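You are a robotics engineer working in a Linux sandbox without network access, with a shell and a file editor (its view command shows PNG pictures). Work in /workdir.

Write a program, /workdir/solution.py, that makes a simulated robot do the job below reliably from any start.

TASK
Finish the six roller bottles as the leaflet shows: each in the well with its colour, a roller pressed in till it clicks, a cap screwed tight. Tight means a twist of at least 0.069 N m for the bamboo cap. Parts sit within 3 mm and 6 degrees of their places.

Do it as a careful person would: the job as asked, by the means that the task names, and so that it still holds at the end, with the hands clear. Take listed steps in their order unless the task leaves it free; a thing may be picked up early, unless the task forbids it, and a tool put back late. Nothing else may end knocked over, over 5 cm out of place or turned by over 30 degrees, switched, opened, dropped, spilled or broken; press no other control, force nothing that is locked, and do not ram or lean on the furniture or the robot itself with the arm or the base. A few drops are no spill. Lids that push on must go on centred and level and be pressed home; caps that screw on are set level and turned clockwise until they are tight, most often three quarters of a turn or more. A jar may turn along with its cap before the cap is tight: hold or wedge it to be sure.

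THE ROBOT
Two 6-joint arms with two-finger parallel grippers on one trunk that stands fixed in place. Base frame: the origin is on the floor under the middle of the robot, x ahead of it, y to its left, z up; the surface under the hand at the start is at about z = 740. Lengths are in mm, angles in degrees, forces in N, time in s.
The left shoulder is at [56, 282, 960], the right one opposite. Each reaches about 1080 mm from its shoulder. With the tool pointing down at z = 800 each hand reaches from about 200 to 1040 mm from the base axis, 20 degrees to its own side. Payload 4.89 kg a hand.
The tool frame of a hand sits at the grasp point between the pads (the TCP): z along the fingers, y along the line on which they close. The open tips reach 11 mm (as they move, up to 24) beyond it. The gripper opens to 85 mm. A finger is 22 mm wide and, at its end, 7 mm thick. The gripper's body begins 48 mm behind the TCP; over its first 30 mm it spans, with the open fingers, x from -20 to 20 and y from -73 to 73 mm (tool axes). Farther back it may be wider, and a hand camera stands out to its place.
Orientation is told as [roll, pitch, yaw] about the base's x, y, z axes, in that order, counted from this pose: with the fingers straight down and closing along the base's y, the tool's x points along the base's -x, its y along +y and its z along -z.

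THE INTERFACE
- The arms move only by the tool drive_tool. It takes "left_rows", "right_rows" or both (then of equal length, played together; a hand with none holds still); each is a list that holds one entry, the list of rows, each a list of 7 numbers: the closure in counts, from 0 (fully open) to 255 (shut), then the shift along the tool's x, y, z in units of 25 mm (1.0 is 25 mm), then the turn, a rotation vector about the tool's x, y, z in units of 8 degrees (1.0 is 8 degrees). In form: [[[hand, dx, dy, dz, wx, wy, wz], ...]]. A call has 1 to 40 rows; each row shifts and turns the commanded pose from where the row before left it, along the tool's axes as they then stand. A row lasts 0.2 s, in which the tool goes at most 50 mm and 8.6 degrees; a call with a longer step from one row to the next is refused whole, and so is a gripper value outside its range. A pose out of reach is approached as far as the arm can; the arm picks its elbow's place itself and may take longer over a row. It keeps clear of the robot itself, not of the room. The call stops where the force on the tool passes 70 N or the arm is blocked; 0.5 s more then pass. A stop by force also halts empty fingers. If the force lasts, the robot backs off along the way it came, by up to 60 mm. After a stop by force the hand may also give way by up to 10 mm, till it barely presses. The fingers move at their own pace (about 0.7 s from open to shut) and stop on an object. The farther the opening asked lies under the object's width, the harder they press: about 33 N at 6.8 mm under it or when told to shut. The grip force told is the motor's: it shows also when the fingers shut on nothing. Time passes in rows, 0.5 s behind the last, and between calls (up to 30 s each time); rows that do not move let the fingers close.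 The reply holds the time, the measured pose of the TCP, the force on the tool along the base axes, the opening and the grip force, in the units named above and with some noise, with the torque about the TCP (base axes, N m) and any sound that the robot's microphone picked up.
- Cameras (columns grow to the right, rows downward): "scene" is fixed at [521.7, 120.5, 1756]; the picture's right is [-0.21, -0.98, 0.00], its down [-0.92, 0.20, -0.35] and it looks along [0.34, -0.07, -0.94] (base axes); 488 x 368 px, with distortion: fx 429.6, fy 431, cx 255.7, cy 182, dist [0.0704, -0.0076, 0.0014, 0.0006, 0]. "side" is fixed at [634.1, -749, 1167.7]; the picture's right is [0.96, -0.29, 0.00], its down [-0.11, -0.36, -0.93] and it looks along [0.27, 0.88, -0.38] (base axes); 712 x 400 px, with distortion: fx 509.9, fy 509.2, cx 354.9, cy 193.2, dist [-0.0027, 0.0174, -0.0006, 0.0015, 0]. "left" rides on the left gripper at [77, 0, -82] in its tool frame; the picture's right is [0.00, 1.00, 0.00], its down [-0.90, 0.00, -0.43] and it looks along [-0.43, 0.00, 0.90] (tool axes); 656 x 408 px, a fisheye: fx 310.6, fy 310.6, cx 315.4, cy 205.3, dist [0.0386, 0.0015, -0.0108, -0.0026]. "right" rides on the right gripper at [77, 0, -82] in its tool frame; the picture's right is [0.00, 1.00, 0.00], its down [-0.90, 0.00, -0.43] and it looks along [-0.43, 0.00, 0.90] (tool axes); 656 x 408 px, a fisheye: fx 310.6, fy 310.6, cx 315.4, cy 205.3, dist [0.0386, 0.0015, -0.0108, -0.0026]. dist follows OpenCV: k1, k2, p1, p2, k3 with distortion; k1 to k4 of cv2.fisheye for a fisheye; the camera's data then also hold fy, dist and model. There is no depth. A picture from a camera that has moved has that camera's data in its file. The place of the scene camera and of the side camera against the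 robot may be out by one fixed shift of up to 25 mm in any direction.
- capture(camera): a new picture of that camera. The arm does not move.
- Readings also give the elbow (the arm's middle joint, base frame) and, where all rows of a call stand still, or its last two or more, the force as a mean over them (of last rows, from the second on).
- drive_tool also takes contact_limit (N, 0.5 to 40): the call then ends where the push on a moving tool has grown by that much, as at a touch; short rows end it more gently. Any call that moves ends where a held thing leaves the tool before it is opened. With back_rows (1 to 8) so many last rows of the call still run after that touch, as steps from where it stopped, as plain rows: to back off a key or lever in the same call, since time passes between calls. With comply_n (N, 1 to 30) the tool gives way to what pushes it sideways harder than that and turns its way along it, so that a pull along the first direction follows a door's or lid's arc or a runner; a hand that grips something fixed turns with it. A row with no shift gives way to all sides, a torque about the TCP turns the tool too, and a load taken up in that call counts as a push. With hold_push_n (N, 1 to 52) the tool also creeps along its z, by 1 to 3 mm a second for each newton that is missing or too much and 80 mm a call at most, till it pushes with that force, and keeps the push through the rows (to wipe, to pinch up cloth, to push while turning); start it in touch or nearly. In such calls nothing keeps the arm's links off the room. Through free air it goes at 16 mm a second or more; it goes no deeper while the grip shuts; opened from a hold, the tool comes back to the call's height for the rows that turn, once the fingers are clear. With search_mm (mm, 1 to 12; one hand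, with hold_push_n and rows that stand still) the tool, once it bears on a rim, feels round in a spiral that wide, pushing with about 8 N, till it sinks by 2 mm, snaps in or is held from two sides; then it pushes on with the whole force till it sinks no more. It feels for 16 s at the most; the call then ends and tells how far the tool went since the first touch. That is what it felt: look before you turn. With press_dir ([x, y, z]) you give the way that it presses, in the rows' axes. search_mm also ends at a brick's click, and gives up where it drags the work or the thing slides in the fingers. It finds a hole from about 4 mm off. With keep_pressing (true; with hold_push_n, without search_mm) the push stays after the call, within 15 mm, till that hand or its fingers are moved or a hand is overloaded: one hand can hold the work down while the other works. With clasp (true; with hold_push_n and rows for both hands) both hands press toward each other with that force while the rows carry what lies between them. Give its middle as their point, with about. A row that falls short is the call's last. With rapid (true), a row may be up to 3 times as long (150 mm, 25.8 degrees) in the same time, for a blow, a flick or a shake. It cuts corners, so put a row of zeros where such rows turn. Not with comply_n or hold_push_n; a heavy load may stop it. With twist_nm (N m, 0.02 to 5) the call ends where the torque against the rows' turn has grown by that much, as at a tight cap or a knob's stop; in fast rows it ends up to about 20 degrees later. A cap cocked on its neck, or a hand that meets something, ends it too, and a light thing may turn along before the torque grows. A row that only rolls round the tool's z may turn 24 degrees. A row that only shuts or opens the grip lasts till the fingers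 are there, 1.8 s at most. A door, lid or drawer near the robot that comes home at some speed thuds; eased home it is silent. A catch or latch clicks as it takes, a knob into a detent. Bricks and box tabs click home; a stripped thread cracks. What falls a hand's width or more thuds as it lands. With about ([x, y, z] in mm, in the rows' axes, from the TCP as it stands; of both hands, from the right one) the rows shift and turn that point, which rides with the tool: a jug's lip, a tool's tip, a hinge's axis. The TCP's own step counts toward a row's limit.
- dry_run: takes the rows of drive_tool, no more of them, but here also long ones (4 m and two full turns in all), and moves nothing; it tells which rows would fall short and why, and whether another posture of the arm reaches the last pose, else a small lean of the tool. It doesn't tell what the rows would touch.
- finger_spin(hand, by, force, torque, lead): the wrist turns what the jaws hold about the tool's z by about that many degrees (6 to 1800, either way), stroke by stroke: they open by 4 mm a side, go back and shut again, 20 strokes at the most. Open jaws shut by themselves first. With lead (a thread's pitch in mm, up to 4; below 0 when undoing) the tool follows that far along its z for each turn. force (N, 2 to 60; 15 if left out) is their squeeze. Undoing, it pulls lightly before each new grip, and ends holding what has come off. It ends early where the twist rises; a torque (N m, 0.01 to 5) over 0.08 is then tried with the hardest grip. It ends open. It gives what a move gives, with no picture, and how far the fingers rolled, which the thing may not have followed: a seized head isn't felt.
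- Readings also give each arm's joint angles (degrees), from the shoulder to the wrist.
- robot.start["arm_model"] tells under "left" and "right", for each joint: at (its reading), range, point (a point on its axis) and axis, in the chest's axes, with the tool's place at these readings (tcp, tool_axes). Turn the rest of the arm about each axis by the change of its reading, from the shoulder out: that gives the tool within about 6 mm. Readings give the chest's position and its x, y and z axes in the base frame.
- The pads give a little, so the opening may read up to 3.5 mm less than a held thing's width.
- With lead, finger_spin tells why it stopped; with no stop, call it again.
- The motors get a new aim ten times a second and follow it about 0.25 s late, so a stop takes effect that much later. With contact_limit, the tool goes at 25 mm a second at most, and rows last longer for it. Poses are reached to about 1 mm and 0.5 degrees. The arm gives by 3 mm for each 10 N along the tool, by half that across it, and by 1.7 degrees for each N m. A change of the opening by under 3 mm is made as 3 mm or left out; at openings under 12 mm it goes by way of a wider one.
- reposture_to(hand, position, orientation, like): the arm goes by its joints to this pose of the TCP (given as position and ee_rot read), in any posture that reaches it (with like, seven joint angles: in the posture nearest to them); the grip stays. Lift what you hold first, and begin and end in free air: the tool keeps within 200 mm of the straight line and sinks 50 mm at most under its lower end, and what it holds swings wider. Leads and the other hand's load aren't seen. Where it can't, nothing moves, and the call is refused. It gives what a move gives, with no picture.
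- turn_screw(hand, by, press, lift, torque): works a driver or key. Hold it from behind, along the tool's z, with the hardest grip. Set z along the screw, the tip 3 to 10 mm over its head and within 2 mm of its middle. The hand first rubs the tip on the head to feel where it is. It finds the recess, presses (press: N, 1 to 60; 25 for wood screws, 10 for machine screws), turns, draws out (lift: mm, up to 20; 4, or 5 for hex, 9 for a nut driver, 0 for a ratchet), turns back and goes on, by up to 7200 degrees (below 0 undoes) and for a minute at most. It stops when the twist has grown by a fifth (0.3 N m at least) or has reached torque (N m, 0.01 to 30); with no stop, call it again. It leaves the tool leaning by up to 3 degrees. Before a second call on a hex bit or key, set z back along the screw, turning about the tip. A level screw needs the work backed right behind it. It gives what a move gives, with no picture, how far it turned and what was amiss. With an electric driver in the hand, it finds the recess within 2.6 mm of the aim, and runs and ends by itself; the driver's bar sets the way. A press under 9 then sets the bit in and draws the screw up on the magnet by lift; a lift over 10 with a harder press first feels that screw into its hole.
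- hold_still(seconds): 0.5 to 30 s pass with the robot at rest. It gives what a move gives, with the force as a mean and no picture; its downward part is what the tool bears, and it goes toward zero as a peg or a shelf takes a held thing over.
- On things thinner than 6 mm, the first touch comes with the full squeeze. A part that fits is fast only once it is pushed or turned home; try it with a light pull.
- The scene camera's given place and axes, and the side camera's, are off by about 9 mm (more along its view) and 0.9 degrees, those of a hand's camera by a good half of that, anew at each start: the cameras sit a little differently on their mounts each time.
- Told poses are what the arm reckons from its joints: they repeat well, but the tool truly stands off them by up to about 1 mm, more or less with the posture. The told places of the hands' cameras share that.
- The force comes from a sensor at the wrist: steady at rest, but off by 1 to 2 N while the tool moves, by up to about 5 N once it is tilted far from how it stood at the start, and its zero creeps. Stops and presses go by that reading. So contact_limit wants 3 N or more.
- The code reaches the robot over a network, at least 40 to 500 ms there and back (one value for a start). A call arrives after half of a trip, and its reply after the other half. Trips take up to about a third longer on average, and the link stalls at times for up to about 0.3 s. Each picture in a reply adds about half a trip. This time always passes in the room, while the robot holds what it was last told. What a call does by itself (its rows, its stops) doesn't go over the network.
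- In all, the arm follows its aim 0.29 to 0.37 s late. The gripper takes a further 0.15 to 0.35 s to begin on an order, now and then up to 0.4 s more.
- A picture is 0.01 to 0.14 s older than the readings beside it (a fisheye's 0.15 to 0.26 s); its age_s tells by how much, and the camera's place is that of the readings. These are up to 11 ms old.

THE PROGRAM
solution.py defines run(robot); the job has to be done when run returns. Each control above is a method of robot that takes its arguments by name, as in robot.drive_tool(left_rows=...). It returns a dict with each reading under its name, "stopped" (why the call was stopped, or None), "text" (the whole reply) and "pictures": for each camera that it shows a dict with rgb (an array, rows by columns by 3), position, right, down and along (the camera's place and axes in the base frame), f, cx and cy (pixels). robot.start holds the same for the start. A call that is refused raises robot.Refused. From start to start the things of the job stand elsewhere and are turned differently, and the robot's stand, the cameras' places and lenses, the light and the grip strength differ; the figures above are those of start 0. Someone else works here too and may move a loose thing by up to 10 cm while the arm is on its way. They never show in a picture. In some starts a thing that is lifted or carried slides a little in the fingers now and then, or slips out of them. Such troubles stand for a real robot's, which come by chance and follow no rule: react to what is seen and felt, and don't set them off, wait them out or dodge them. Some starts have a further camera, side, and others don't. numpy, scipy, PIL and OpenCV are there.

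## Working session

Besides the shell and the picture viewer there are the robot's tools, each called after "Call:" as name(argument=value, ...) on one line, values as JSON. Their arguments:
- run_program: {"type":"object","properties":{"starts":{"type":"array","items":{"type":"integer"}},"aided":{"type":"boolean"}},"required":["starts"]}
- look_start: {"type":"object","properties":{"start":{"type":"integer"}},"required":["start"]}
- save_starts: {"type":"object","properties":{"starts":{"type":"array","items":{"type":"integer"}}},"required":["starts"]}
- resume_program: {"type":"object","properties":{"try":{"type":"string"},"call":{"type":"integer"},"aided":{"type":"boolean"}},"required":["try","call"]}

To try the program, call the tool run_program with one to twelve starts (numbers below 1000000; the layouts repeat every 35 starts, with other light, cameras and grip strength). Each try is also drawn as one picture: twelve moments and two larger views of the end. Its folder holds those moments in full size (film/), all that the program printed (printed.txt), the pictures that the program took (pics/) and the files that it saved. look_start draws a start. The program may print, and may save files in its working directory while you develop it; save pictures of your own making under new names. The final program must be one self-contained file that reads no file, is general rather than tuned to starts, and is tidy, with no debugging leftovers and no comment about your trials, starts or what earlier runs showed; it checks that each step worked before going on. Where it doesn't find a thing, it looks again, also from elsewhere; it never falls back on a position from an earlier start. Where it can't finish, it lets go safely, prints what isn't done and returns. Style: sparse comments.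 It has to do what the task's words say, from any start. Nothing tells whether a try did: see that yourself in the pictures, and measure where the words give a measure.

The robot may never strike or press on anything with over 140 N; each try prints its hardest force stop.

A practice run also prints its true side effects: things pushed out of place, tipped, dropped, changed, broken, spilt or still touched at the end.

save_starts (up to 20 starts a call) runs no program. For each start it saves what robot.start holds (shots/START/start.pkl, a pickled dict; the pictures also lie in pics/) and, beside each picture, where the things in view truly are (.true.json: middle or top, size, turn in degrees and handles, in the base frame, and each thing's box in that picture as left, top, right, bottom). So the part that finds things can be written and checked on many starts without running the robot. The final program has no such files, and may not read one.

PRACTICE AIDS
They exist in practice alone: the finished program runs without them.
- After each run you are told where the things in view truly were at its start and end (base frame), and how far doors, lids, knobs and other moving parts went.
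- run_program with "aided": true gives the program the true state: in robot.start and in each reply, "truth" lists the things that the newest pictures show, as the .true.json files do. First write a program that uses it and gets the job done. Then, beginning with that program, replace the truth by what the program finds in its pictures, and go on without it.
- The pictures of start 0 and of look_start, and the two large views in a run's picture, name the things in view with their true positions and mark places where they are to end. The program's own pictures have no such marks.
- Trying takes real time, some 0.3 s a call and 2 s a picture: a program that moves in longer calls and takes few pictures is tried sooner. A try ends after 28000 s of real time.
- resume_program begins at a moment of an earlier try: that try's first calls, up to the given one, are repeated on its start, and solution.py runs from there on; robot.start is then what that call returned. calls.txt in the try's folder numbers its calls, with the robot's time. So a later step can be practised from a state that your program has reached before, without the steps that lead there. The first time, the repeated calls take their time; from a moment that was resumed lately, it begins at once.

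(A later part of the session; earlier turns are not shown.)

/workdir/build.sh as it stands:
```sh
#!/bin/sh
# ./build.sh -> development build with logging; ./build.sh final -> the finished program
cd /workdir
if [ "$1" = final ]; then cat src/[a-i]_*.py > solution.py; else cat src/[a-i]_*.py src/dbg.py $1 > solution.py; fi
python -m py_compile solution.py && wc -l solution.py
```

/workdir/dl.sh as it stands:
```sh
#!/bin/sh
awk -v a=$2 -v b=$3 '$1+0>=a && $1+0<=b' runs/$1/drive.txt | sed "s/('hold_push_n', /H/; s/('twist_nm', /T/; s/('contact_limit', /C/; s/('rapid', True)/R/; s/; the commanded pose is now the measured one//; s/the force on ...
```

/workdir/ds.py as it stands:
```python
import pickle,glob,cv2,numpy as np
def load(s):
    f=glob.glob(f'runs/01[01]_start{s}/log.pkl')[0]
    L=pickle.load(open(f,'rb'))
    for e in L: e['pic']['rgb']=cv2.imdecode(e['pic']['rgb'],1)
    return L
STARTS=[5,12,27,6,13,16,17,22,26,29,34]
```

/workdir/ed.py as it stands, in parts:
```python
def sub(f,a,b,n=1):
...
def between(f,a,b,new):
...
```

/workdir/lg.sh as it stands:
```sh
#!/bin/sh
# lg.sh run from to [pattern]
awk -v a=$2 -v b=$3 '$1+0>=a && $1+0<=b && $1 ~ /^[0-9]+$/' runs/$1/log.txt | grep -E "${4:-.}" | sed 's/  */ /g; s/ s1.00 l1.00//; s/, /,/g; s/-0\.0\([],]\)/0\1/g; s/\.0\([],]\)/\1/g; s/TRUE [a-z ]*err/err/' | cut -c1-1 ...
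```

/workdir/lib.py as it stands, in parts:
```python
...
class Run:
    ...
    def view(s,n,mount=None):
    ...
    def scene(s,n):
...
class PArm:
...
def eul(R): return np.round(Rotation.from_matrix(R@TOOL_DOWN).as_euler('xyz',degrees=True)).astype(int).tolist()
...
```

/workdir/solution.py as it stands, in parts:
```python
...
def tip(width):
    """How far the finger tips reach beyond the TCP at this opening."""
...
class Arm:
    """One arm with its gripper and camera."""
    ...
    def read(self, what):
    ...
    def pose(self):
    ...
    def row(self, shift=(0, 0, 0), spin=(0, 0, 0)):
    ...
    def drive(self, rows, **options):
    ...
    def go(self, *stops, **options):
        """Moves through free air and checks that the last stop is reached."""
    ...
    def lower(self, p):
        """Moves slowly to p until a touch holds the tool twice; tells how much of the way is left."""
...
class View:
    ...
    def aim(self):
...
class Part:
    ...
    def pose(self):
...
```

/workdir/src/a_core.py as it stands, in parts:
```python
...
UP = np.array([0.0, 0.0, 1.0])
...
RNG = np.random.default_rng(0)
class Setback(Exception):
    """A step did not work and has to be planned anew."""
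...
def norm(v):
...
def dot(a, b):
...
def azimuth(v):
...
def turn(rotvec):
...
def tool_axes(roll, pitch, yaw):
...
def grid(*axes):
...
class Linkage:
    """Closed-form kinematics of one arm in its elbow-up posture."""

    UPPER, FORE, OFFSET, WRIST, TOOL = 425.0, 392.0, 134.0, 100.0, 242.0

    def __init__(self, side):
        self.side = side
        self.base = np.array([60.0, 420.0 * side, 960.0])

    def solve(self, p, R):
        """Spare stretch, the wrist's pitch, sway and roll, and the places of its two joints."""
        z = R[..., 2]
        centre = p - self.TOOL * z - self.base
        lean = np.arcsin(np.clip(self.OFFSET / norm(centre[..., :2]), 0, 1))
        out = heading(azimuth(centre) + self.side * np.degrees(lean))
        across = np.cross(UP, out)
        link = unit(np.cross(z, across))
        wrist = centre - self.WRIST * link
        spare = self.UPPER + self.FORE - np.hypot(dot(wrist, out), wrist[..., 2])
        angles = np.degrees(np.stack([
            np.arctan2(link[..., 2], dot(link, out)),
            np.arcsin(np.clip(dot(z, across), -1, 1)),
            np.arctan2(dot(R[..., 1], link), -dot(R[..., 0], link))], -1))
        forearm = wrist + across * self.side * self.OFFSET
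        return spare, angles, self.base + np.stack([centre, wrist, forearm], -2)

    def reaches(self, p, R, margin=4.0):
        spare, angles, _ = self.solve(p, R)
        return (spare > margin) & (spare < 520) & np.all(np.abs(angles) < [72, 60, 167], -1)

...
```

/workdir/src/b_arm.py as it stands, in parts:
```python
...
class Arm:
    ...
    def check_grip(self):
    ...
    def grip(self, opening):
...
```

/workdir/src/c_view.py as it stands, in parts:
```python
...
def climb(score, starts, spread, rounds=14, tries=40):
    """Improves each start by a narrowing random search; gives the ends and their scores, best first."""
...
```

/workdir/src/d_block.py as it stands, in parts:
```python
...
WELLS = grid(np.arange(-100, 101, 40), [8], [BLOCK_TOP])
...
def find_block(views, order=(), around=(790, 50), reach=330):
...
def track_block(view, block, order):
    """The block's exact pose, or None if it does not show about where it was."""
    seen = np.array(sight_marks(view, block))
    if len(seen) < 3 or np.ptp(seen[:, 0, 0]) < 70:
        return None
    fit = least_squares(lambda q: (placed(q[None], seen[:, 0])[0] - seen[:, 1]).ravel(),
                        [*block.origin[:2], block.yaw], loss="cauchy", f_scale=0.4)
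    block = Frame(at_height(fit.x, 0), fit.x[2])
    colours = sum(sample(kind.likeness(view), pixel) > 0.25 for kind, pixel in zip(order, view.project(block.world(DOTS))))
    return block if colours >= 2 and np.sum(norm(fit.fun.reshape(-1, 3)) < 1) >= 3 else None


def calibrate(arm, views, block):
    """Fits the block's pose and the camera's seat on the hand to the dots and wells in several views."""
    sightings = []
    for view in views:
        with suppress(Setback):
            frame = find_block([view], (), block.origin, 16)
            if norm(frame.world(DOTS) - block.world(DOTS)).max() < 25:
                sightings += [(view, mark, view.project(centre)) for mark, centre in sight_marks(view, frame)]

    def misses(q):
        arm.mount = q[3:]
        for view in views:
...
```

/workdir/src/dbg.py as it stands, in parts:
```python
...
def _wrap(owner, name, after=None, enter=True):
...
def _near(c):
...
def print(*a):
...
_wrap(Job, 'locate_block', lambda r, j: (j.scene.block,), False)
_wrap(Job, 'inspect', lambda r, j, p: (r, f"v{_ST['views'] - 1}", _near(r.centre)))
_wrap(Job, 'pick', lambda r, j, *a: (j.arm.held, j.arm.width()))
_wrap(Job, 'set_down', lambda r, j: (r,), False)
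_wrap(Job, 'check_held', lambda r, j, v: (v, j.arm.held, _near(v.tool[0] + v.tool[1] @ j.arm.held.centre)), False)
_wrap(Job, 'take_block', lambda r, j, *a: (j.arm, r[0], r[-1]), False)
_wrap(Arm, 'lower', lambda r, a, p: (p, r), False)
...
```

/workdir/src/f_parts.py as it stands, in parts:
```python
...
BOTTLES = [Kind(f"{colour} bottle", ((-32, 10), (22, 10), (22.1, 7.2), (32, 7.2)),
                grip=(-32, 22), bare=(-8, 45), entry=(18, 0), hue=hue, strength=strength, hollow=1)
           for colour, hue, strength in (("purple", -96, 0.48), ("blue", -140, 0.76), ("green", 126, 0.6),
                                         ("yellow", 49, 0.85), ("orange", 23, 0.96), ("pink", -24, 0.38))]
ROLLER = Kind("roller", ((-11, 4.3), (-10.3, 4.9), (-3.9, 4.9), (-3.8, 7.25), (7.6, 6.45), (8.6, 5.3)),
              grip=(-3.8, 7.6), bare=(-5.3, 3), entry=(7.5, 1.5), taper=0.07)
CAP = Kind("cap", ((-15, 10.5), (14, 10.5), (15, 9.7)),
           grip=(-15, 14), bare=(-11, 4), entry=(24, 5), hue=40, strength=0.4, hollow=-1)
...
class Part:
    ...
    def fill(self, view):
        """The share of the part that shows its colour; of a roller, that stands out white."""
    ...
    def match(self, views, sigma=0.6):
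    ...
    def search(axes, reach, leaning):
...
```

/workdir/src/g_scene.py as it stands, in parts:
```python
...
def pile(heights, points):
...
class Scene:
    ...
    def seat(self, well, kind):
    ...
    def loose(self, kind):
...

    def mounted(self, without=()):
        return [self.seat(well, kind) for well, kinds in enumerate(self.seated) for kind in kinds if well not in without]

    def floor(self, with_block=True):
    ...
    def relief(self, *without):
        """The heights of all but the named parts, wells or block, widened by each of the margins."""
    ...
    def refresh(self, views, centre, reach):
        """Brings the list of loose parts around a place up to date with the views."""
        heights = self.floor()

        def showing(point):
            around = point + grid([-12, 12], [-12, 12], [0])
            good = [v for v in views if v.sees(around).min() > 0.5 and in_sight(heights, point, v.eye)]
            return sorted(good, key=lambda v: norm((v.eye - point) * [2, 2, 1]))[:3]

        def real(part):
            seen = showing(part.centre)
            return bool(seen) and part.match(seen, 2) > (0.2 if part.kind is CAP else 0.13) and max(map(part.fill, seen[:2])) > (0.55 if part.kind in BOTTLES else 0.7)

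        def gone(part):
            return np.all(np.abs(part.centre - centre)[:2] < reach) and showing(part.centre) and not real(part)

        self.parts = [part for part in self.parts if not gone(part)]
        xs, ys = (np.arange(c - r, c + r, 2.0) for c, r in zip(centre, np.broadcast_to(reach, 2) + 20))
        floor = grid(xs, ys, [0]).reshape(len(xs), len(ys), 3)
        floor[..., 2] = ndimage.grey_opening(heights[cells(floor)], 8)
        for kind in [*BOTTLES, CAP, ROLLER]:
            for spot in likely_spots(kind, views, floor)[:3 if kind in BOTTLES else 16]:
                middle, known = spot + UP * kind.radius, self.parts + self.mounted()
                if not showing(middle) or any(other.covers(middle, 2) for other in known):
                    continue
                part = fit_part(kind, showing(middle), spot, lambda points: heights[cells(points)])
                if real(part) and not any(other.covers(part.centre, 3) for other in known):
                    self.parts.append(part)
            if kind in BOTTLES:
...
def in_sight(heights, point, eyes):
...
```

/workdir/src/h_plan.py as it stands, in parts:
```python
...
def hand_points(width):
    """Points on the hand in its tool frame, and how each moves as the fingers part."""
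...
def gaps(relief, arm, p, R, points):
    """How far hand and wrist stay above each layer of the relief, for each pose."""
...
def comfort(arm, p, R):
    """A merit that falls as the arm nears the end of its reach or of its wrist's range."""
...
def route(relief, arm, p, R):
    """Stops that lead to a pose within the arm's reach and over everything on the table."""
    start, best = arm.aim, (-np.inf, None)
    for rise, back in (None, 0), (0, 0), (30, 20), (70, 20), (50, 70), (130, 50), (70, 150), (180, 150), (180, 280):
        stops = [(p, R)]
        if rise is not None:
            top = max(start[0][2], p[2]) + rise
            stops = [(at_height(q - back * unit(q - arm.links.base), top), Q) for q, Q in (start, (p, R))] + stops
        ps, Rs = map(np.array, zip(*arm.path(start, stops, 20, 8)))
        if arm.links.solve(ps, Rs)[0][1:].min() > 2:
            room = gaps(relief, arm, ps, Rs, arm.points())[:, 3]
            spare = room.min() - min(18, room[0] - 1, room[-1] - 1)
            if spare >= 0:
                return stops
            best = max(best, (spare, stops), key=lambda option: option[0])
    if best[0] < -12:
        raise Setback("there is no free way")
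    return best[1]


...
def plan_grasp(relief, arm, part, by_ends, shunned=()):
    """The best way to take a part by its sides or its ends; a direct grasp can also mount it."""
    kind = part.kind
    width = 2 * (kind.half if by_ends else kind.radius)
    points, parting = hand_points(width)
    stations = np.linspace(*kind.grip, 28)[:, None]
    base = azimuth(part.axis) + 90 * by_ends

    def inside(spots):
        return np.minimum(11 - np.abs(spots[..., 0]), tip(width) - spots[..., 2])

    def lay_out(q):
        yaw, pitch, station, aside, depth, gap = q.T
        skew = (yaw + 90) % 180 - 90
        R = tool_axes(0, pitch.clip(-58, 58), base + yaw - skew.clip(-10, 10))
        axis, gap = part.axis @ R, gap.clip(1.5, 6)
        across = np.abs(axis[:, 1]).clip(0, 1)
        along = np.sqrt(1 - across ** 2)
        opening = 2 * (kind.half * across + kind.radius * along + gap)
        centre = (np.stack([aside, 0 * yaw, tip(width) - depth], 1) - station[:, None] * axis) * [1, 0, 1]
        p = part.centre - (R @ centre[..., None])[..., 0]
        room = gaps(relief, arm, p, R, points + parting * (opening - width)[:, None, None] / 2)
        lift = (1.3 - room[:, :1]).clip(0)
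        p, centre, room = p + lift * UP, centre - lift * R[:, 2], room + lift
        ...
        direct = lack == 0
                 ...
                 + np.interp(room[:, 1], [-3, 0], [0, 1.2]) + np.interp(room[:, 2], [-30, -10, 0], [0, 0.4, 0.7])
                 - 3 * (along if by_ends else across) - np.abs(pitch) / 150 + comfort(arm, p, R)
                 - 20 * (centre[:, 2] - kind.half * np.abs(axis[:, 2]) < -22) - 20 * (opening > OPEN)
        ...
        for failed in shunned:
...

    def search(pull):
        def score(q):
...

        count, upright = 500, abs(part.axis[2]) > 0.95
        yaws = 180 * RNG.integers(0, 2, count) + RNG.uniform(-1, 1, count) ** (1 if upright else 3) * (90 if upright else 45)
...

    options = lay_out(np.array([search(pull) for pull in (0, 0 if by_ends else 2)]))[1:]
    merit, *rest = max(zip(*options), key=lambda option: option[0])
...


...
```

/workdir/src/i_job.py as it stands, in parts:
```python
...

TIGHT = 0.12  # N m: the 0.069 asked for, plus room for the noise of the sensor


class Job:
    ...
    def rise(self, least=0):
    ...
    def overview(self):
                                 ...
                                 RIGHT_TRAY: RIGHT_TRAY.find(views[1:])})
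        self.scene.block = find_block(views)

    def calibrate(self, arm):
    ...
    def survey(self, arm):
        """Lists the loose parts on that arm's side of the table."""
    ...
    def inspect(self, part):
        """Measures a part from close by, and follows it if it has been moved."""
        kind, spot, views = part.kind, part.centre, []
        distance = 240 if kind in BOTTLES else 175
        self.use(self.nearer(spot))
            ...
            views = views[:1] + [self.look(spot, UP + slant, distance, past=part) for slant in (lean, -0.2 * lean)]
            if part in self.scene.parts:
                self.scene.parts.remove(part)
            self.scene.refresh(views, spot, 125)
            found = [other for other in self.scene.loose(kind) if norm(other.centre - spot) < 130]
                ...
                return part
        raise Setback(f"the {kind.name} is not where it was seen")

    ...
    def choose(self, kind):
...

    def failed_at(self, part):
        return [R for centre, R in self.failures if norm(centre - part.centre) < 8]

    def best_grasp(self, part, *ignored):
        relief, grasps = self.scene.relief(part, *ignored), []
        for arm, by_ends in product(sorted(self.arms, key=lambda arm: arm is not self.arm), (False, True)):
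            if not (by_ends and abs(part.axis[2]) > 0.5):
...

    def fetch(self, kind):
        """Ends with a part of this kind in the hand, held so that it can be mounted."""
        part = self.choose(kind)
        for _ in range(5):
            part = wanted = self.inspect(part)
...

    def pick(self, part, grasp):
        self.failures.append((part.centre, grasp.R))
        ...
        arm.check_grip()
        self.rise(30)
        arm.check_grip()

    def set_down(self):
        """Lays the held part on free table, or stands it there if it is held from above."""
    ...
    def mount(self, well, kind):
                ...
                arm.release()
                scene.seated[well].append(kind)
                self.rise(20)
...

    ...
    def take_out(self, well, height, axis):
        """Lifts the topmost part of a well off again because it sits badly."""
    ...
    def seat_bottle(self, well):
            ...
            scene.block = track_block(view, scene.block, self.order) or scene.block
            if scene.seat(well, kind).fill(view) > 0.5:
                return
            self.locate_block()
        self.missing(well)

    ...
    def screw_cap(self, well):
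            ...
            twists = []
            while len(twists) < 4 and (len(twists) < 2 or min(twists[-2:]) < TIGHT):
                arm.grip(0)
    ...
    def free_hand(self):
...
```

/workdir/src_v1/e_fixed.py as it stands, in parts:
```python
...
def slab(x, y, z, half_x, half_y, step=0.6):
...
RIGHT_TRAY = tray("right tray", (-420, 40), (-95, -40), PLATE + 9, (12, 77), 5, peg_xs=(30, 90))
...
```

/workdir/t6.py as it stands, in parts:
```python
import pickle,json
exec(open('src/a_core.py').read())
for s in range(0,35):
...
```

```bash
cd /workdir && cat ed.py && cat > e1.py <<'E'
from ed import *
A='src/a_core.py'
sub(A,'''        self.base = np.array([60.0, 420.0 * side, 960.0])

    def solve(self, p, R):
        """Spare stretch, the wrist's pitch, sway and roll, and the places of its two joints."""''','''        self.base = np.array([60.0, 420.0 * side, 960.0])
        self.wall = np.inf

    def solve(self, p, R):
        """The arm's room to spare, the wrist's pitch, sway and roll, and the places of its joints."""''')
sub(A,'''        spare = self.UPPER + self.FORE - np.hypot(dot(wrist, out), wrist[..., 2])
''','')
sub(A,'''        forearm = wrist + across * self.side * self.OFFSET
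        return spare, angles, self.base + np.stack([centre, wrist, forearm], -2)
''','''        joints = self.base + np.stack([centre, wrist, wrist + across * self.side * self.OFFSET], -2)
        stretch, outward = np.hypot(dot(wrist, out), wrist[..., 2]), self.side * joints[..., 1]
        spare = np.min([self.UPPER + self.FORE - stretch, stretch - self.FOLDED,
                        self.wall - outward.max(-1), self.CROSSING + outward.min(-1)], 0)
        return spare, angles, joints
''')
sub(A,'''425.0, 392.0, 134.0, 100.0, 242.0
''','''425.0, 392.0, 134.0, 100.0, 242.0
    FOLDED = 290.0
    CROSSING = 280.0  # farther over the middle, the wrist would meet the other hand at rest
''')
sub(A,"(spare > margin) & (spare < 520) & ","(spare > margin) & ")

H='src/h_plan.py'
sub(H,"    for rise, back in (None, 0), (0, 0), (30, 20), (70, 20), (50, 70), (130, 50), (70, 150), (180, 150), (180, 280):",
"""    for rise, back in ((None, 0), (0, 0), (40, 0), (30, 20), (90, 0), (70, 20),
                       (50, 70), (130, 50), (70, 150), (180, 150), (180, 280)):""")
sub(H,'''        yaw, pitch, station, aside, depth, gap = q.T
        skew = (yaw + 90) % 180 - 90
        R = tool_axes(0, pitch.clip(-58, 58), base + yaw - skew.clip(-10, 10))
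''','''        yaw, roll, pitch, station, aside, depth, gap = q.T
        skew, roll = (yaw + 90) % 180 - 90, (roll - roll.clip(-10, 10)).clip(-25, 25) * (not (by_ends or upright))
        R = turn(roll[:, None] * part.axis) @ tool_axes(0, pitch.clip(-58, 58), base + yaw - skew.clip(-10, 10))
''')
sub(H,"    base = azimuth(part.axis) + 90 * by_ends\n","    base, upright = azimuth(part.axis) + 90 * by_ends, abs(part.axis[2]) > 0.95\n")
sub(H,"- np.abs(pitch) / 150 + comfort","- np.abs(pitch) / 150 - np.abs(roll) / 15 + comfort")
between(H,"        count, upright = 500,","    options = lay_out(",'''        count = 700
        yaws = 180 * RNG.integers(0, 2, count) + RNG.uniform(-1, 1, count) ** (1 if upright else 3) * (90 if upright else 45)
        starts = np.column_stack([yaws, 30 * RNG.uniform(-1, 1, count) ** 3,
                                  RNG.uniform([-58, kind.grip[0], -8, 2, 1], [58, kind.grip[1], 8, 12, 7], (count, 5))])
        return climb(score, starts[np.argsort(-score(starts))[:6]], [12, 8, 12, 5, 5, 4, 2.5], 14, 16)[0][0]

''')

G='src/g_scene.py'
sub(G,'''    def mounted(self''','''    def lacks(self, kind):
        return sum(kind in kinds for kinds in self.seated) < (1 if kind in BOTTLES else len(WELLS))

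    def add_seated(self, well, kind):
        self.seated[well].append(kind)
        self.parts = [part for part in self.parts if self.lacks(part.kind)]

    def mounted(self''')
sub(G,'''        heights = self.floor()

        def showing''','''        heights, hiding = self.floor(), self.floor()
        for part in self.mounted():
            pile(hiding, part.centre + slab(0, 0, part.kind.half + 4, 15, 15))

        def showing''')
sub(G,"in_sight(heights, point, v.eye)]","in_sight(hiding, point, v.eye)]")
sub(G,'''            return bool(seen) and part.match(seen, 2) > (0.2 if part.kind is CAP else 0.13) and max(map(part.fill, seen[:2])) > (0.55 if part.kind in BOTTLES else 0.7)
''','''            return (bool(seen) and part.match(seen, 2) > (0.2 if part.kind is CAP else 0.13)
                    and max(map(part.fill, seen[:2])) > (0.55 if part.kind in BOTTLES else 0.7))
''')
sub(G,"        for kind in [*BOTTLES, CAP, ROLLER]:","        for kind in filter(self.lacks, [*BOTTLES, CAP, ROLLER]):")

J='src/i_job.py'
sub(J,"TIGHT = 0.12","TIGHT = 0.1")
sub(J,'''        self.scene.block = find_block(views)
''','''        self.left.links.wall = self.scene.fixtures[RIGHT_TRAY].origin[1] + WALL
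        self.scene.block = find_block(views)
''')
sub(J,'''noise of the sensor
''','''noise of the sensor
WALL = 910  # farther to the left of the right tray, the arm's joints would meet the wall
''')
sub(J,'''        """Measures a part from close by, and follows it if it has been moved."""
        kind, spot, views = part.kind, part.centre, []
''','''        """Measures a part from close by, and follows it if it has been moved; None if it is gone."""
        kind, spot, views = part.kind, part.centre, []
        part.score *= 0.7
''')
between(J,'''        raise Setback(f"the {kind.name} is not where it was seen")''','    def failed_at','''        return None

    # ---- taking and leaving parts

    def find(self, kind):
        """A freshly measured loose part of this kind; the clear, near and untried ones come first."""
        def rank(part):
            return part.centre[0] + 400 * len(self.failed_at(part)) - 4000 * min(part.score, 0.3)

        first = self.left if kind in BOTTLES else self.right
        for arm in (None, first, self.arms[first is self.left]):
            if arm:
                self.survey(arm)
            for _ in range(8):
                if self.scene.loose(kind) and (part := self.inspect(min(self.scene.loose(kind), key=rank))):
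                    return part
        raise Setback(f"no {kind.name} was found")

''')
between(J,"        part = self.choose(kind)\n","    def pick(",'''        self.free_hand(0)
        wanted = self.find(kind)
        for _ in range(5):
            part = self.obstacle(wanted) or wanted
            grasp = self.best_grasp(part)
            self.pick(part, grasp)
            if grasp.direct and part is wanted:
                return
            moved = self.set_down()
            wanted = self.inspect(moved if part is wanted else wanted) or self.find(kind)
        raise Setback(f"the {kind.name} could not be taken the right way round")

''')
sub(J,'''    def fetch(self, kind):''','''    def obstacle(self, part):
        """A neighbour that has to go before the part can be taken well, if there is one."""
        near = [other for other in self.scene.parts if 0 < norm(other.centre - part.centre) < 75]
        if near and (merit := self.best_grasp(part).merit) < 3:
            for other in near:
                if self.best_grasp(part, other).merit > merit + 1.5 and self.best_grasp(other).merit > 3:
                    return self.inspect(other)
        return None

    def fetch(self, kind):''')
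sub(J,"        self.free_hand(0)\n","        if self.arm.held is not None:\n            self.set_down()\n")
sub(J,'''        self.rise(30)
        arm.check_grip()
''','''        self.rise(30)
        arm.check_grip()
        self.failures.pop()
''')
sub(J,"while len(twists) < 4 and","while len(twists) < 9 and")
D='src/dbg.py'
between(D,"_wrap(Job, 'check_held'","_wrap(Job, 'take_block'","")
sub(D,"""_near(r.centre)))""","""r and _near(r.centre)))""")
E
python e1.py && ./build.sh && cat > t32.py <<'E'
from lib import *
r=Run('017_start16'); sc=r.scene(243); sc.parts=[]
for c,ax in (([1017.4,-106.1,750.5],[-0.27,0.96,0]),([1014.2,-100.7,750.5],[0.6,-0.8,0]),([610,-270,750.5],[1,0,0])):
  part=Part(CAP,c,ax); rel=sc.relief()
  for side in (-1,1):
    for be in (False,True):
      for k in range(2):
        t=time.time(); g=plan_grasp(rel,PArm(side),part,be); print(side,be,round(g.merit,1),g.p.round(),eul(g.R),round(g.opening),round(g.bite,1),g.direct,round(time.time()-t,2))
E
python t32.py
```

```text
def sub(f,a,b,n=1):
    p=f'/workdir/src/{f}.py'; s=open(p).read()
    assert s.count(a)>=1 and (n==0 or s.count(a)==n),(f,s.count(a),a[:70])
    open(p,'w').write(s.replace(a,b))
def between(f,a,b,new):
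    p=f'/workdir/src/{f}.py'; s=open(p).read(); assert s.count(a)==1,(f,s.count(a),a)
    i=s.index(a); j=s.index(b,i+len(a)) if b else len(s)
    open(p,'w').write(s[:i]+new+s[j:])
[584.59487542 154.0322464  799.35462479] [0, -45, 82] (np.float64(257.69126009068395), array([ -20.38034944,   41.03344429, -119.5050769 ])) (np.float64(191.789167153677), array([-44.99838248,  -0.43051907,  -0.43053123]))
[584.59487542 154.0322464  842.35462479]
None 0 192.0 -35.543762
0 0 184.0 -23.0708
30 20 192.0 -6.0
70 20 186.0 -3.5
50 70 192.0 -11.0
130 50 191.0 -2.4285889
70 150 192.0 -13.222229
180 150 192.0 -6.0
180 280 192.0 -10.411743
[ 30.  42.  55.  67.  80.  92. 105. 118. 130. 143. 155. 168. 180. 194. 206. 219. 232. 244. 257. 256. 254. 253. 251. 248. 245. 242. 240. 237. 235. 233. 231. 230. 229. 228. 228. 229. 230. 219. 209.
 198. 187. 176. 165. 155. 144. 134. 123. 113. 102.  67.  51.   0. -10.  25.]
[('roller', [750.0, -119.0, 755.0], np.float64(0.59)), ('roller', [693.0, -212.0, 755.0], np.float64(0.57)), ('roller', [697.0, -315.0, 747.0], np.float64(0.35)), ('roller', [647.0, -85.0, 747.0], np.float64(0.29))]
[578.52168014 110.61125425   0.        ] [[Kind(name='purple bottle', profile=((-32, 10), (22, 10), (22.1, 7.2), (32, 7.2)), grip=(-32, 22), bare=(-8, 45), entry=(18, 0), hue=-96, strength=0.48, hollow=1, taper=0.0)], [], [], [], [], []]Traceback (most recent call last):
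  File "/workdir/e1.py", line 3, in <module>
    sub(A,'''        self.base = np.array([60.0, 420.0 * side, 960.0])
    ~~~^^^^^^^^^^^^^^^^^^^^^^^^^^^^^^^^^^^^^^^^^^^^^^^^^^^^^^^^^^^^^^^
    
    
    ...<4 lines>...
        def solve(self, p, R):
        ^^^^^^^^^^^^^^^^^^^^^^
            """The arm's room to spare, the wrist's pitch, sway and roll, and the places of its joints."""''')
            ^^^^^^^^^^^^^^^^^^^^^^^^^^^^^^^^^^^^^^^^^^^^^^^^^^^^^^^^^^^^^^^^^^^^^^^^^^^^^^^^^^^^^^^^^^^^^^^^^^
  File "/workdir/ed.py", line 2, in sub
    p=f'/workdir/src/{f}.py'; s=open(p).read()
                                ~~~~^^^
FileNotFoundError: [Errno 2] No such file or directory: '/workdir/src/src/a_core.py.py'
```

```bash
cd /workdir && grep -c CROSSING src/a_core.py; sed -i -E "s#='src/([a-z_]+)\.py'#='\1'#" e1.py && python e1.py && sed -i 's/scene.seated\[well\].append(kind)/scene.add_seated(well, kind)/' src/i_job.py && ./build.sh; cat > t32.py <<'E'
from lib import *
r=Run('017_start16'); sc=r.scene(243); sc.parts=[]
for c,ax in (([1017.4,-106.1,750.5],[-0.27,0.96,0]),([1014.2,-100.7,750.5],[0.6,-0.8,0]),([610,-270,750.5],[1,0,0])):
  part=Part(CAP,c,ax); rel=sc.relief()
  for side in (-1,):
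    for be in (False,True):
      for k in range(2):
        t=time.time(); g=plan_grasp(rel,PArm(side),part,be); print(side,be,round(g.merit,1),g.p.round(),eul(g.R),round(g.opening),round(g.bite,1),g.direct,round(time.time()-t,2))
E
python t32.py
```

```text
0
1682 solution.py
-1 False 2.2 [1011. -135.  766.] [0, -48, 77] 45 1.4 False 0.5
-1 False 1.5 [1011. -134.  766.] [0, 46, -103] 45 2.4 False 0.45
-1 True -11.5 [1010. -135.  766.] [0, -44, 76] 45 -8.2 False 0.45
-1 True -17.3 [1012. -124.  786.] [0, 52, -105] 46 -13.1 False 0.44
-1 False -17.7 [967. -92. 778.] [-21, 15, 157] 46 -14.6 False 0.45
-1 False -17.8 [ 969. -101.  775.] [-16, 19, 167] 44 -14.1 False 0.44
-1 True -11.4 [1003. -134.  767.] [0, -32, 71] 46 -9.4 False 0.44
-1 True -11.4 [1004. -134.  767.] [0, 34, -106] 49 -9.4 False 0.44
-1 False 8.4 [ 625. -270.  766.] [0, 45, 0] 33 6.5 True 0.41
-1 False 8.4 [ 623. -270.  766.] [0, 45, 0] 33 6.5 True 0.42
-1 True 6.6 [ 610. -269.  765.] [0, 0, 90] 42 9.2 False 0.41
-1 True 6.6 [ 610. -268.  765.] [0, 0, 90] 42 9.1 False 0.42
```

```bash
cd /workdir && cat > t33.py <<'E'
from lib import *
r=Run('017_start16'); sc=r.scene(243); sc.parts=[]; rel=sc.relief(); print({k.name:(f.origin,f.yaw) for k,f in sc.fixtures.items()})
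part=Part(CAP,[1017.4,-106.1,750.5],[-0.27,0.96,0]); a=PArm(-1)
for pitch in (10,20,30,45):
  for roll in (0,-15,-25,-35):
    R=turn(roll*part.axis)@tool_axes(0,-pitch,105.7)
    p=part.centre-12*part.axis-R[:,2]*20
    print(pitch,roll,R[:,2].round(2),a.links.solve(p,R)[0].round(),a.links.solve(p+40*UP,R)[0].round(),gaps(rel,a,p[None],R[None],hand_points(27)[0]).round(1))
E
python t33.py
```

```text
{'left tray': (array([809.8199885 , 401.62211624,   0.        ]), -2.5856489764316843), 'leaflet': (array([981.19976554, 109.38194864,   0.        ]), -0.3311751430035975), 'right tray': (array([ 815.14028464, -170.09574438,    0.        ]), -0.0955355179919733)}
10 0 [-0.05  0.17 -0.98] -82.0 -85.0 [[ -98.8 -102.5 -112.2 -141.7]]
10 -15 [ 0.2   0.24 -0.95] -16.0 -18.0 [[ -90.9  -94.  -102.9 -133.3]]
10 -25 [ 0.35  0.28 -0.89] 21.0 21.0 [[ -85.3  -88.9  -98.6 -127.9]]
10 -35 [ 0.5   0.32 -0.81] 51.0 52.0 [[ -78.8  -81.9  -91.5 -122.7]]
20 0 [-0.09  0.33 -0.94] -84.0 -86.0 [[ -99.1 -102.3 -111.4 -142.7]]
20 -15 [ 0.14  0.4  -0.91] -20.0 -21.0 [[ -87.3  -90.5 -101.2 -134.3]]
20 -25 [ 0.29  0.44 -0.85] 16.0 16.0 [[ -81.9  -85.5  -95.5 -130.3]]
20 -35 [ 0.43  0.48 -0.77] 44.0 46.0 [[ -75.1  -78.7  -89.1 -126.4]]
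30 0 [-0.14  0.48 -0.87] -87.0 -89.0 [[ -97.6 -100.7 -110.7 -143.7]]
30 -15 [ 0.08  0.54 -0.84] -27.0 -28.0 [[ -84.9  -88.5 -100.4 -137.1]]
30 -25 [ 0.22  0.58 -0.78] 6.0 7.0 [[ -78.5  -81.6  -95.4 -135.2]]
30 -35 [ 0.34  0.62 -0.71] 32.0 34.0 [[ -71.9  -75.5  -88.1 -129.2]]
45 0 [-0.19  0.68 -0.71] -96.0 -97.0 [[ -89.5  -97.2 -109.9 -149.1]]
45 -15 [-0.02  0.73 -0.68] -45.0 -45.0 [[ -80.5  -84.2 -100.  -142. ]]
45 -25 [ 0.1   0.76 -0.64] -17.0 -15.0 [[ -72.2  -75.8  -93.3 -138.3]]
45 -35 [ 0.2   0.79 -0.58] 5.0 8.0 [[ -30.2  -69.5  -87.8 -132.6]]
```

```bash
cd /workdir && cat > src/x2.py <<'E'

def run(robot):
    arm = Arm(robot, "right", dict(robot.start))
    def cap():
        r = robot.capture(camera="right")
        print([(t['centre'], t.get('turn'), t['tilt']) for t in r['truth'] if 'bamboo' in t['name'] and t['centre'][0] > 960 and t['centre'][1] < -50])
    c, out = np.array([1018.0, -106, 750.5]), np.array([0.27, -0.96, 0])
    R = tool_axes(0, -48, 68)
    arm.opening = 0
    low = np.array([11 * np.sign(-R[2, 0]), 0, tip(0)])
    p = c + 12.5 * out + 10.5 * UP - R @ low
    print(p, arm.links.solve(p, R)[0], arm.links.solve(p + 45 * out, R)[0])
    arm.go((np.array([900, -250, 900.]), R), (p + 30 * out + 30 * UP, R), (p + 8 * UP, R))
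    cap()
    print(arm.lower(p - 4 * UP), arm.read("force"))
    down = [float(v) for v in -arm.aim[1][2]]
    for k in range(3):
        arm.drive([arm.row(R.T @ out * 2.5)] * 6, hold_push_n=3, press_dir=down)
        print(arm.pose()[0], arm.read("force")); cap()
    arm.go((arm.aim[0] + 30 * UP, R))
    cap()
E
cat src/[a-i]_*.py src/x2.py > solution.py
```

```text
(no output)
```

Call:
run_program(starts=[16], aided=true)

```text
start 16: the program ran to its end; ended at 16 s after 12 calls; force stops 0; side effects: none; picture: runs/018_start16/film.png
truly, at the start (base frame, mm): bottle block middle [748.0, 131.0, 752.0], turned -14.0 degrees; purple roller bottle middle [748.0, 284.0, 780.0], turned -147.0 degrees; blue roller bottle middle [970.0, 313.0, 764.0], turned 40.0 degrees; green roller bottle middle [858.0, 260.0, 772.0], turned -52.0 degrees; yellow roller bottle middle [873.0, 505.0, 780.0], turned 172.0 degrees; orange roller bottle middle [821.0, 555.0, 750.0], turned 0.0 degrees; pink roller bottle middle [920.0, 484.0, 780.0], turned -115.0 degrees; steel roller middle [648.0, -85.0, 747.0], turned 40.0 degrees; bamboo cap middle [841.0, -384.0, 750.0], turned -83.0 degrees; steel roller middle [692.0, -212.0, 755.0], turned 45.0 degrees; bamboo cap middle [1018.0, -119.0, 750.0], turned -162.0 degrees; steel roller middle [697.0, -315.0, 747.0], turned 35.0 degrees; bamboo cap middle [820.0, -53.0, 758.0], turned 94.0 degrees; steel roller middle [750.0, -118.0, 755.0], turned -78.0 degrees; bamboo cap middle [932.0, 25.0, 750.0], turned 80.0 degrees; steel roller middle [936.0, -264.0, 755.0], turned 39.0 degrees
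truly, at the end (base frame, mm): bottle block middle [748.0, 131.0, 752.0], turned -14.0 degrees; purple roller bottle middle [748.0, 284.0, 780.0], turned -147.0 degrees; blue roller bottle middle [970.0, 313.0, 764.0], turned 40.0 degrees; green roller bottle middle [858.0, 260.0, 772.0], turned -52.0 degrees; yellow roller bottle middle [873.0, 505.0, 780.0], turned 172.0 degrees; orange roller bottle middle [821.0, 555.0, 750.0], turned 0.0 degrees; pink roller bottle middle [920.0, 484.0, 780.0], turned -115.0 degrees; steel roller middle [648.0, -85.0, 747.0], turned 40.0 degrees; bamboo cap middle [841.0, -384.0, 750.0], turned -83.0 degrees; steel roller middle [692.0, -212.0, 755.0], turned 45.0 degrees; bamboo cap middle [1019.0, -126.0, 750.0], turned -161.0 degrees; steel roller middle [697.0, -315.0, 747.0], turned 35.0 degrees; bamboo cap middle [820.0, -53.0, 758.0], turned 94.0 degrees; steel roller middle [750.0, -118.0, 755.0], turned -78.0 degrees; bamboo cap middle [932.0, 25.0, 750.0], turned 80.0 degrees; steel roller middle [936.0, -264.0, 755.0], turned 39.0 degrees
[1017.38518393 -127.87514129  785.39187805] 19.30747509504272 13.940286588053823
[([1018.0, -119.0, 750.0], None, 90)]
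2.80408999174586 [-0.2, -1.6, 3.3]
[1020.6 -142.2  786.5] [-0.4, -0.9, 5.1]
[([1019.0, -124.0, 755.0], None, 66)]
[1025.2 -156.4  786.1] [-0.1, -0.8, 1.7]
[([1019.0, -126.0, 750.0], None, 90)]
[1028.7 -170.8  784.1] [0.2, -1.3, 1.8]
[([1019.0, -126.0, 750.0], None, 90)]
[([1019.0, -126.0, 750.0], None, 90)]
```

```bash
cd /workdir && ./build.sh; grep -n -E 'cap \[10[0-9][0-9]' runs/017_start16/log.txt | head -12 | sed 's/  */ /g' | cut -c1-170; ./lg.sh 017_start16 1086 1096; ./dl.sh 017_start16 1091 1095
```

```text
1682 solution.py
29: <cap [1017.5,-119.8,750.5] ax[-0.34, 0.94, -0.0] s0.30 l0.04>
729:1087 inspect <cap [1017.5,-119.8,750.5] ax[-0.34, 0.94, -0.0] s0.30 l0.04>
730:1091 =inspect <cap [1017.8,-119.5,750.5] ax[-0.31, 0.95, 0.0] s0.33 l0.04> v202 TRUE bamboo cap err[-0.2,-0.5,0.5] tilt90
731:1091 pick <cap [1017.8,-119.5,750.5] ax[-0.31, 0.95, 0.0] s0.33 l0.04> G(m4.3 right [1012.5,-141.9,766.1] R[0,46,-103] o46 b6.2 d0)
905:1513 inspect <cap [1017.4,-106.3,752.4] ax[0.25, -0.96, 0.13] s0.37 l0.01>
906:1517 =inspect <cap [1017.4,-106.1,750.5] ax[-0.27, 0.96, -0.0] s0.42 l0.06> v243 TRUE bamboo cap err[-0.6,-0.1,0.5] tilt90
907:1517 pick <cap [1017.4,-106.1,750.5] ax[-0.27, 0.96, -0.0] s0.42 l0.06> G(m2.2 right [1011.0,-135.1,765.7] R[0,48,-102] o45 b1.8 d0)
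915:1532 inspect <cap [1013.1,-100.1,754.0] ax[-0.64, 0.72, 0.26] s0.36 l0.02>
916:1544 =inspect <cap [1014.2,-100.7,750.5] ax[0.6, -0.8, 0.0] s0.42 l0.01> v253 TRUE bamboo cap err[0.2,-0.7,0.5] tilt90
917:1544 pick <cap [1014.2,-100.7,750.5] ax[0.6, -0.8, 0.0] s0.42 l0.01> G(m-14.9 right [1003.0,-115.0,791.3] R[0,-57,52] o46 b-13.7 d0)
944:1611 inspect <cap [1014.2,-100.7,750.5] ax[0.6, -0.8, 0.0] s0.42 l0.01>
945:1619 =inspect <cap [1013.8,-100.1,750.5] ax[-0.61, 0.79, -0.0] s0.41 l0.06> v261 TRUE bamboo cap err[-0.2,-0.1,0.5] tilt90
1087 screw_cap 0
1087 mount 0 cap
1087 fetch cap
1087 inspect <cap [1017.5,-119.8,750.5] ax[-0.34,0.94,0] s0.30 l0.04>
1091 =inspect <cap [1017.8,-119.5,750.5] ax[-0.31,0.95,0] s0.33 l0.04> v202 err[-0.2,-0.5,0.5] tilt90
1091 pick <cap [1017.8,-119.5,750.5] ax[-0.31,0.95,0] s0.33 l0.04> G(m4.3 right [1012.5,-141.9,766.1] R[0,46,-103] o46 b6.2 d0)
1094 =lower [1012.5,-141.9,766.1] -0.26
1095 !! pick the cap is not in the fingers
1095 PRINT purple bottle,cap: the cap is not in the fingers
1095 recover
1092 r n6 [R] [1012.7,-142.4,833.0] [0.5,46.2,-103.1] [0.7,-0.9,1.0] [-0.05,0.14,0.16] 46.0  
1093 r n4 [] [1012.1,-141.5,779.9] [-0.2,46.1,-103.6] [0.2,-1.1,1.6] [-0.07,0.1,0.11] 46.0  
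1094 r n6 [C4)] [1012.5,-141.3,765.8] [-0.2,46.1,-103.6] [1.1,-0.9,1.2] [-0.06,0.19,0.21] 46.0  
1095 r n1 [] [1013.6,-144.1,769.3] [0.1,46.4,-103.3] [0.7,-3.8,5.5] [0.08,0.12,0.14] 0.0  
```

```bash
cd /workdir && python - <<'E'
from ed import *
sub('h_plan',"- 3 * (along if by_ends else across) - np.abs(pitch) / 150 - np.abs(roll) / 15 + comfort(arm, p, R)",
"- np.interp(along if by_ends else across, [0, 0.25, 1], [0, 0.75, 12])\n                 - np.abs(pitch) / 150 - np.abs(roll) / 15 + comfort(arm, p, R)")
E
cat > t32.py <<'E'
from lib import *
r=Run('017_start16'); sc=r.scene(243); sc.parts=[]
for c,ax in (([1017.8,-119.5,750.5],[-0.31,0.95,0]),):
  part=Part(CAP,c,ax); rel=sc.relief()
  for side in (-1,):
    for be in (False,True):
      for k in range(6):
        t=time.time(); g=plan_grasp(rel,PArm(side),part,be); print(side,be,round(g.merit,1),g.p.round(),eul(g.R),round(g.opening),round(g.bite,1),g.direct,(part.axis@g.R).round(2),round(time.time()-t,2))
E
python t32.py
```

```text
-1 False 3.5 [1017. -130.  774.] [25, 7, -69] 30 2.3 False [0.99 0.   0.13] 0.53
-1 False 2.3 [1016. -135.  773.] [-23, -15, 114] 24 2.1 False [-0.96  0.01  0.28] 0.49
-1 False 3.7 [1018. -142.  771.] [20, 0, -72] 28 2.3 False [ 1.   -0.    0.01] 0.49
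-1 False -1.1 [1013. -143.  771.] [0, -50, 78] 36 2.7 False [-0.56  0.5   0.66] 0.48
-1 False 2.4 [1014. -137.  774.] [-19, -32, 104] 38 1.3 False [-0.84  0.24  0.48] 0.48
-1 False 1.3 [1014. -139.  772.] [13, 36, -85] 35 2.7 False [ 0.78 -0.36  0.51] 0.5
-1 True -7.6 [1013. -136.  767.] [0, -40, 72] 47 0.6 False [-0.62  0.59  0.52] 0.48
-1 True -6.0 [1008. -137.  767.] [0, -25, 60] 48 0.1 False [-0.61  0.74  0.28] 0.47
-1 True -6.0 [1009. -137.  767.] [0, 26, -117] 42 -0.1 False [ 0.63 -0.71  0.31] 0.47
-1 True -5.7 [1007. -136.  767.] [0, 25, -123] 44 0.0 False [ 0.58 -0.77  0.26] 0.51
-1 True -5.6 [1008. -137.  767.] [0, -25, 61] 43 -0.3 False [-0.62  0.73  0.29] 0.47
-1 True -6.1 [1009. -136.  767.] [0, -26, 61] 46 0.2 False [-0.62  0.73  0.3 ] 0.46
```

```bash
cd /workdir && python - <<'E'
from ed import *
J='i_job'
sub(J,"for arm, by_ends in product(sorted(self.arms, key=lambda arm: arm is not self.arm), (False, True)):","for _, arm, by_ends in product(range(3), sorted(self.arms, key=lambda arm: arm is not self.arm), (False, True)):")
between(J,"    def obstacle(self, part):","    def fetch(",'''    def obstacle(self, part, grasp):
        """A neighbour that has to go before the part can be taken well, if there is one."""
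        for other in self.scene.parts:
            if (grasp.merit < 3 and 0 < norm(other.centre - part.centre) < 75
                    and self.best_grasp(part, other).merit > grasp.merit + 1.5 and self.best_grasp(other).merit > 3):
                return other
        return None

''')
sub(J,'''            part = self.obstacle(wanted) or wanted
            grasp = self.best_grasp(part)
''','''            part, grasp = wanted, self.best_grasp(wanted)
            if other := self.obstacle(wanted, grasp):
                part = self.inspect(other) or wanted
                grasp = self.best_grasp(part)
''')
sub(J,"        self.scene.parts.remove(part)\n        arm.held","        self.scene.forget(part)\n        arm.held")
sub(J,'''            if part in self.scene.parts:
                self.scene.parts.remove(part)
''','''            self.scene.forget(part)
''')
sub('g_scene','''    def lacks(''','''    def forget(self, part):
        self.parts = [other for other in self.parts if other is not part]

    def lacks(''')
E
./build.sh; cat > t34.py <<'E'
from lib import *
import re
for s in (0,5,6,12,13,16,22,27):
    r=Run(f'017_start{s}'); L=open(f'runs/017_start{s}/log.txt').read().split('\n'); out=[]
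    for i,l in enumerate(L):
        m=re.search(r'(seat_bottle (\d)|press_roller 0)$',l)
        if m and '=track_block' in L[i-1]:
            n=int(re.search(r'v(\d+)',L[i-1]).group(1)); w=int(m.group(2) or 6)-1
            sc=r.scene(n); v=r.view(n); sc.block=track_block(v,sc.block,BOTTLES) or sc.block; k=sc.seated[w][0]; c=sc.seat(w,k).centre
            res=[]
            for sg in (1,-1):
                f=lambda q:k.score([v],np.hstack([c+q*[20,20,0],sg*(q*[1,1,0]+UP)]),1)
                res.append(f(grid(*[np.linspace(-.07,.07,7)]*2,[0])).max())
            out.append(f'{res[0]:.2f}/{res[1]:.2f}/{Part(k,c,UP).match([v],1.5):.2f}/{Part(k,c,-UP).match([v],1.5):.2f}')
    print(s,*out)
E
python t34.py
```

```text
1686 solution.py
0 0.40/0.24/0.39/0.20 0.37/0.22/0.37/0.17 0.38/0.20/0.34/0.16 0.27/0.18/0.29/0.13 0.28/0.19/0.29/0.12 0.26/0.19/0.28/0.12
5 0.31/0.20/0.32/0.14 0.35/0.20/0.35/0.16 0.29/0.15/0.27/0.11 0.30/0.21/0.30/0.13 0.34/0.21/0.34/0.17 0.27/0.19/0.29/0.12
6 0.27/0.11/0.19/0.09 0.27/0.10/0.16/0.08 0.20/0.09/0.14/0.07 0.29/0.18/0.25/0.13 0.27/0.14/0.19/0.11 0.20/0.12/0.16/0.08
12 0.31/0.21/0.28/0.11 0.34/0.19/0.32/0.15 0.35/0.20/0.31/0.14 0.33/0.23/0.33/0.18 0.29/0.19/0.28/0.12 0.29/0.24/0.30/0.15
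13 0.38/0.24/0.39/0.18 0.38/0.23/0.36/0.20 0.35/0.20/0.28/0.14 0.31/0.21/0.33/0.16 0.35/0.24/0.36/0.19 0.29/0.22/0.31/0.15
16 0.30/0.17/0.27/0.10 0.35/0.23/0.34/0.15 0.25/0.14/0.22/0.09 0.32/0.25/0.31/0.15 0.31/0.16/0.27/0.12 0.28/0.22/0.31/0.14
22 0.34/0.17/0.29/0.15 0.35/0.18/0.31/0.16 0.38/0.22/0.35/0.18 0.31/0.21/0.32/0.15 0.37/0.27/0.38/0.20 0.24/0.17/0.27/0.11
27 0.36/0.21/0.36/0.17 0.38/0.21/0.35/0.19 0.35/0.18/0.31/0.16 0.27/0.19/0.22/0.14 0.27/0.18/0.24/0.12 0.26/0.20/0.27/0.13
```

```bash
cd /workdir && python - <<'E'
from ed import *
J='i_job'
sub(J,'''            if scene.seat(well, kind).fill(view) > 0.5:
                return
''','''            bottle = scene.seat(well, kind)
            if bottle.fill(view) > 0.5:
                if Part(kind, bottle.centre, -UP).match([view], 1.5) > bottle.match([view], 1.5) + 0.05:
                    self.take_out(well, 0, -UP)
                return
''')
E
./build.sh
```

```text
1689 solution.py
```

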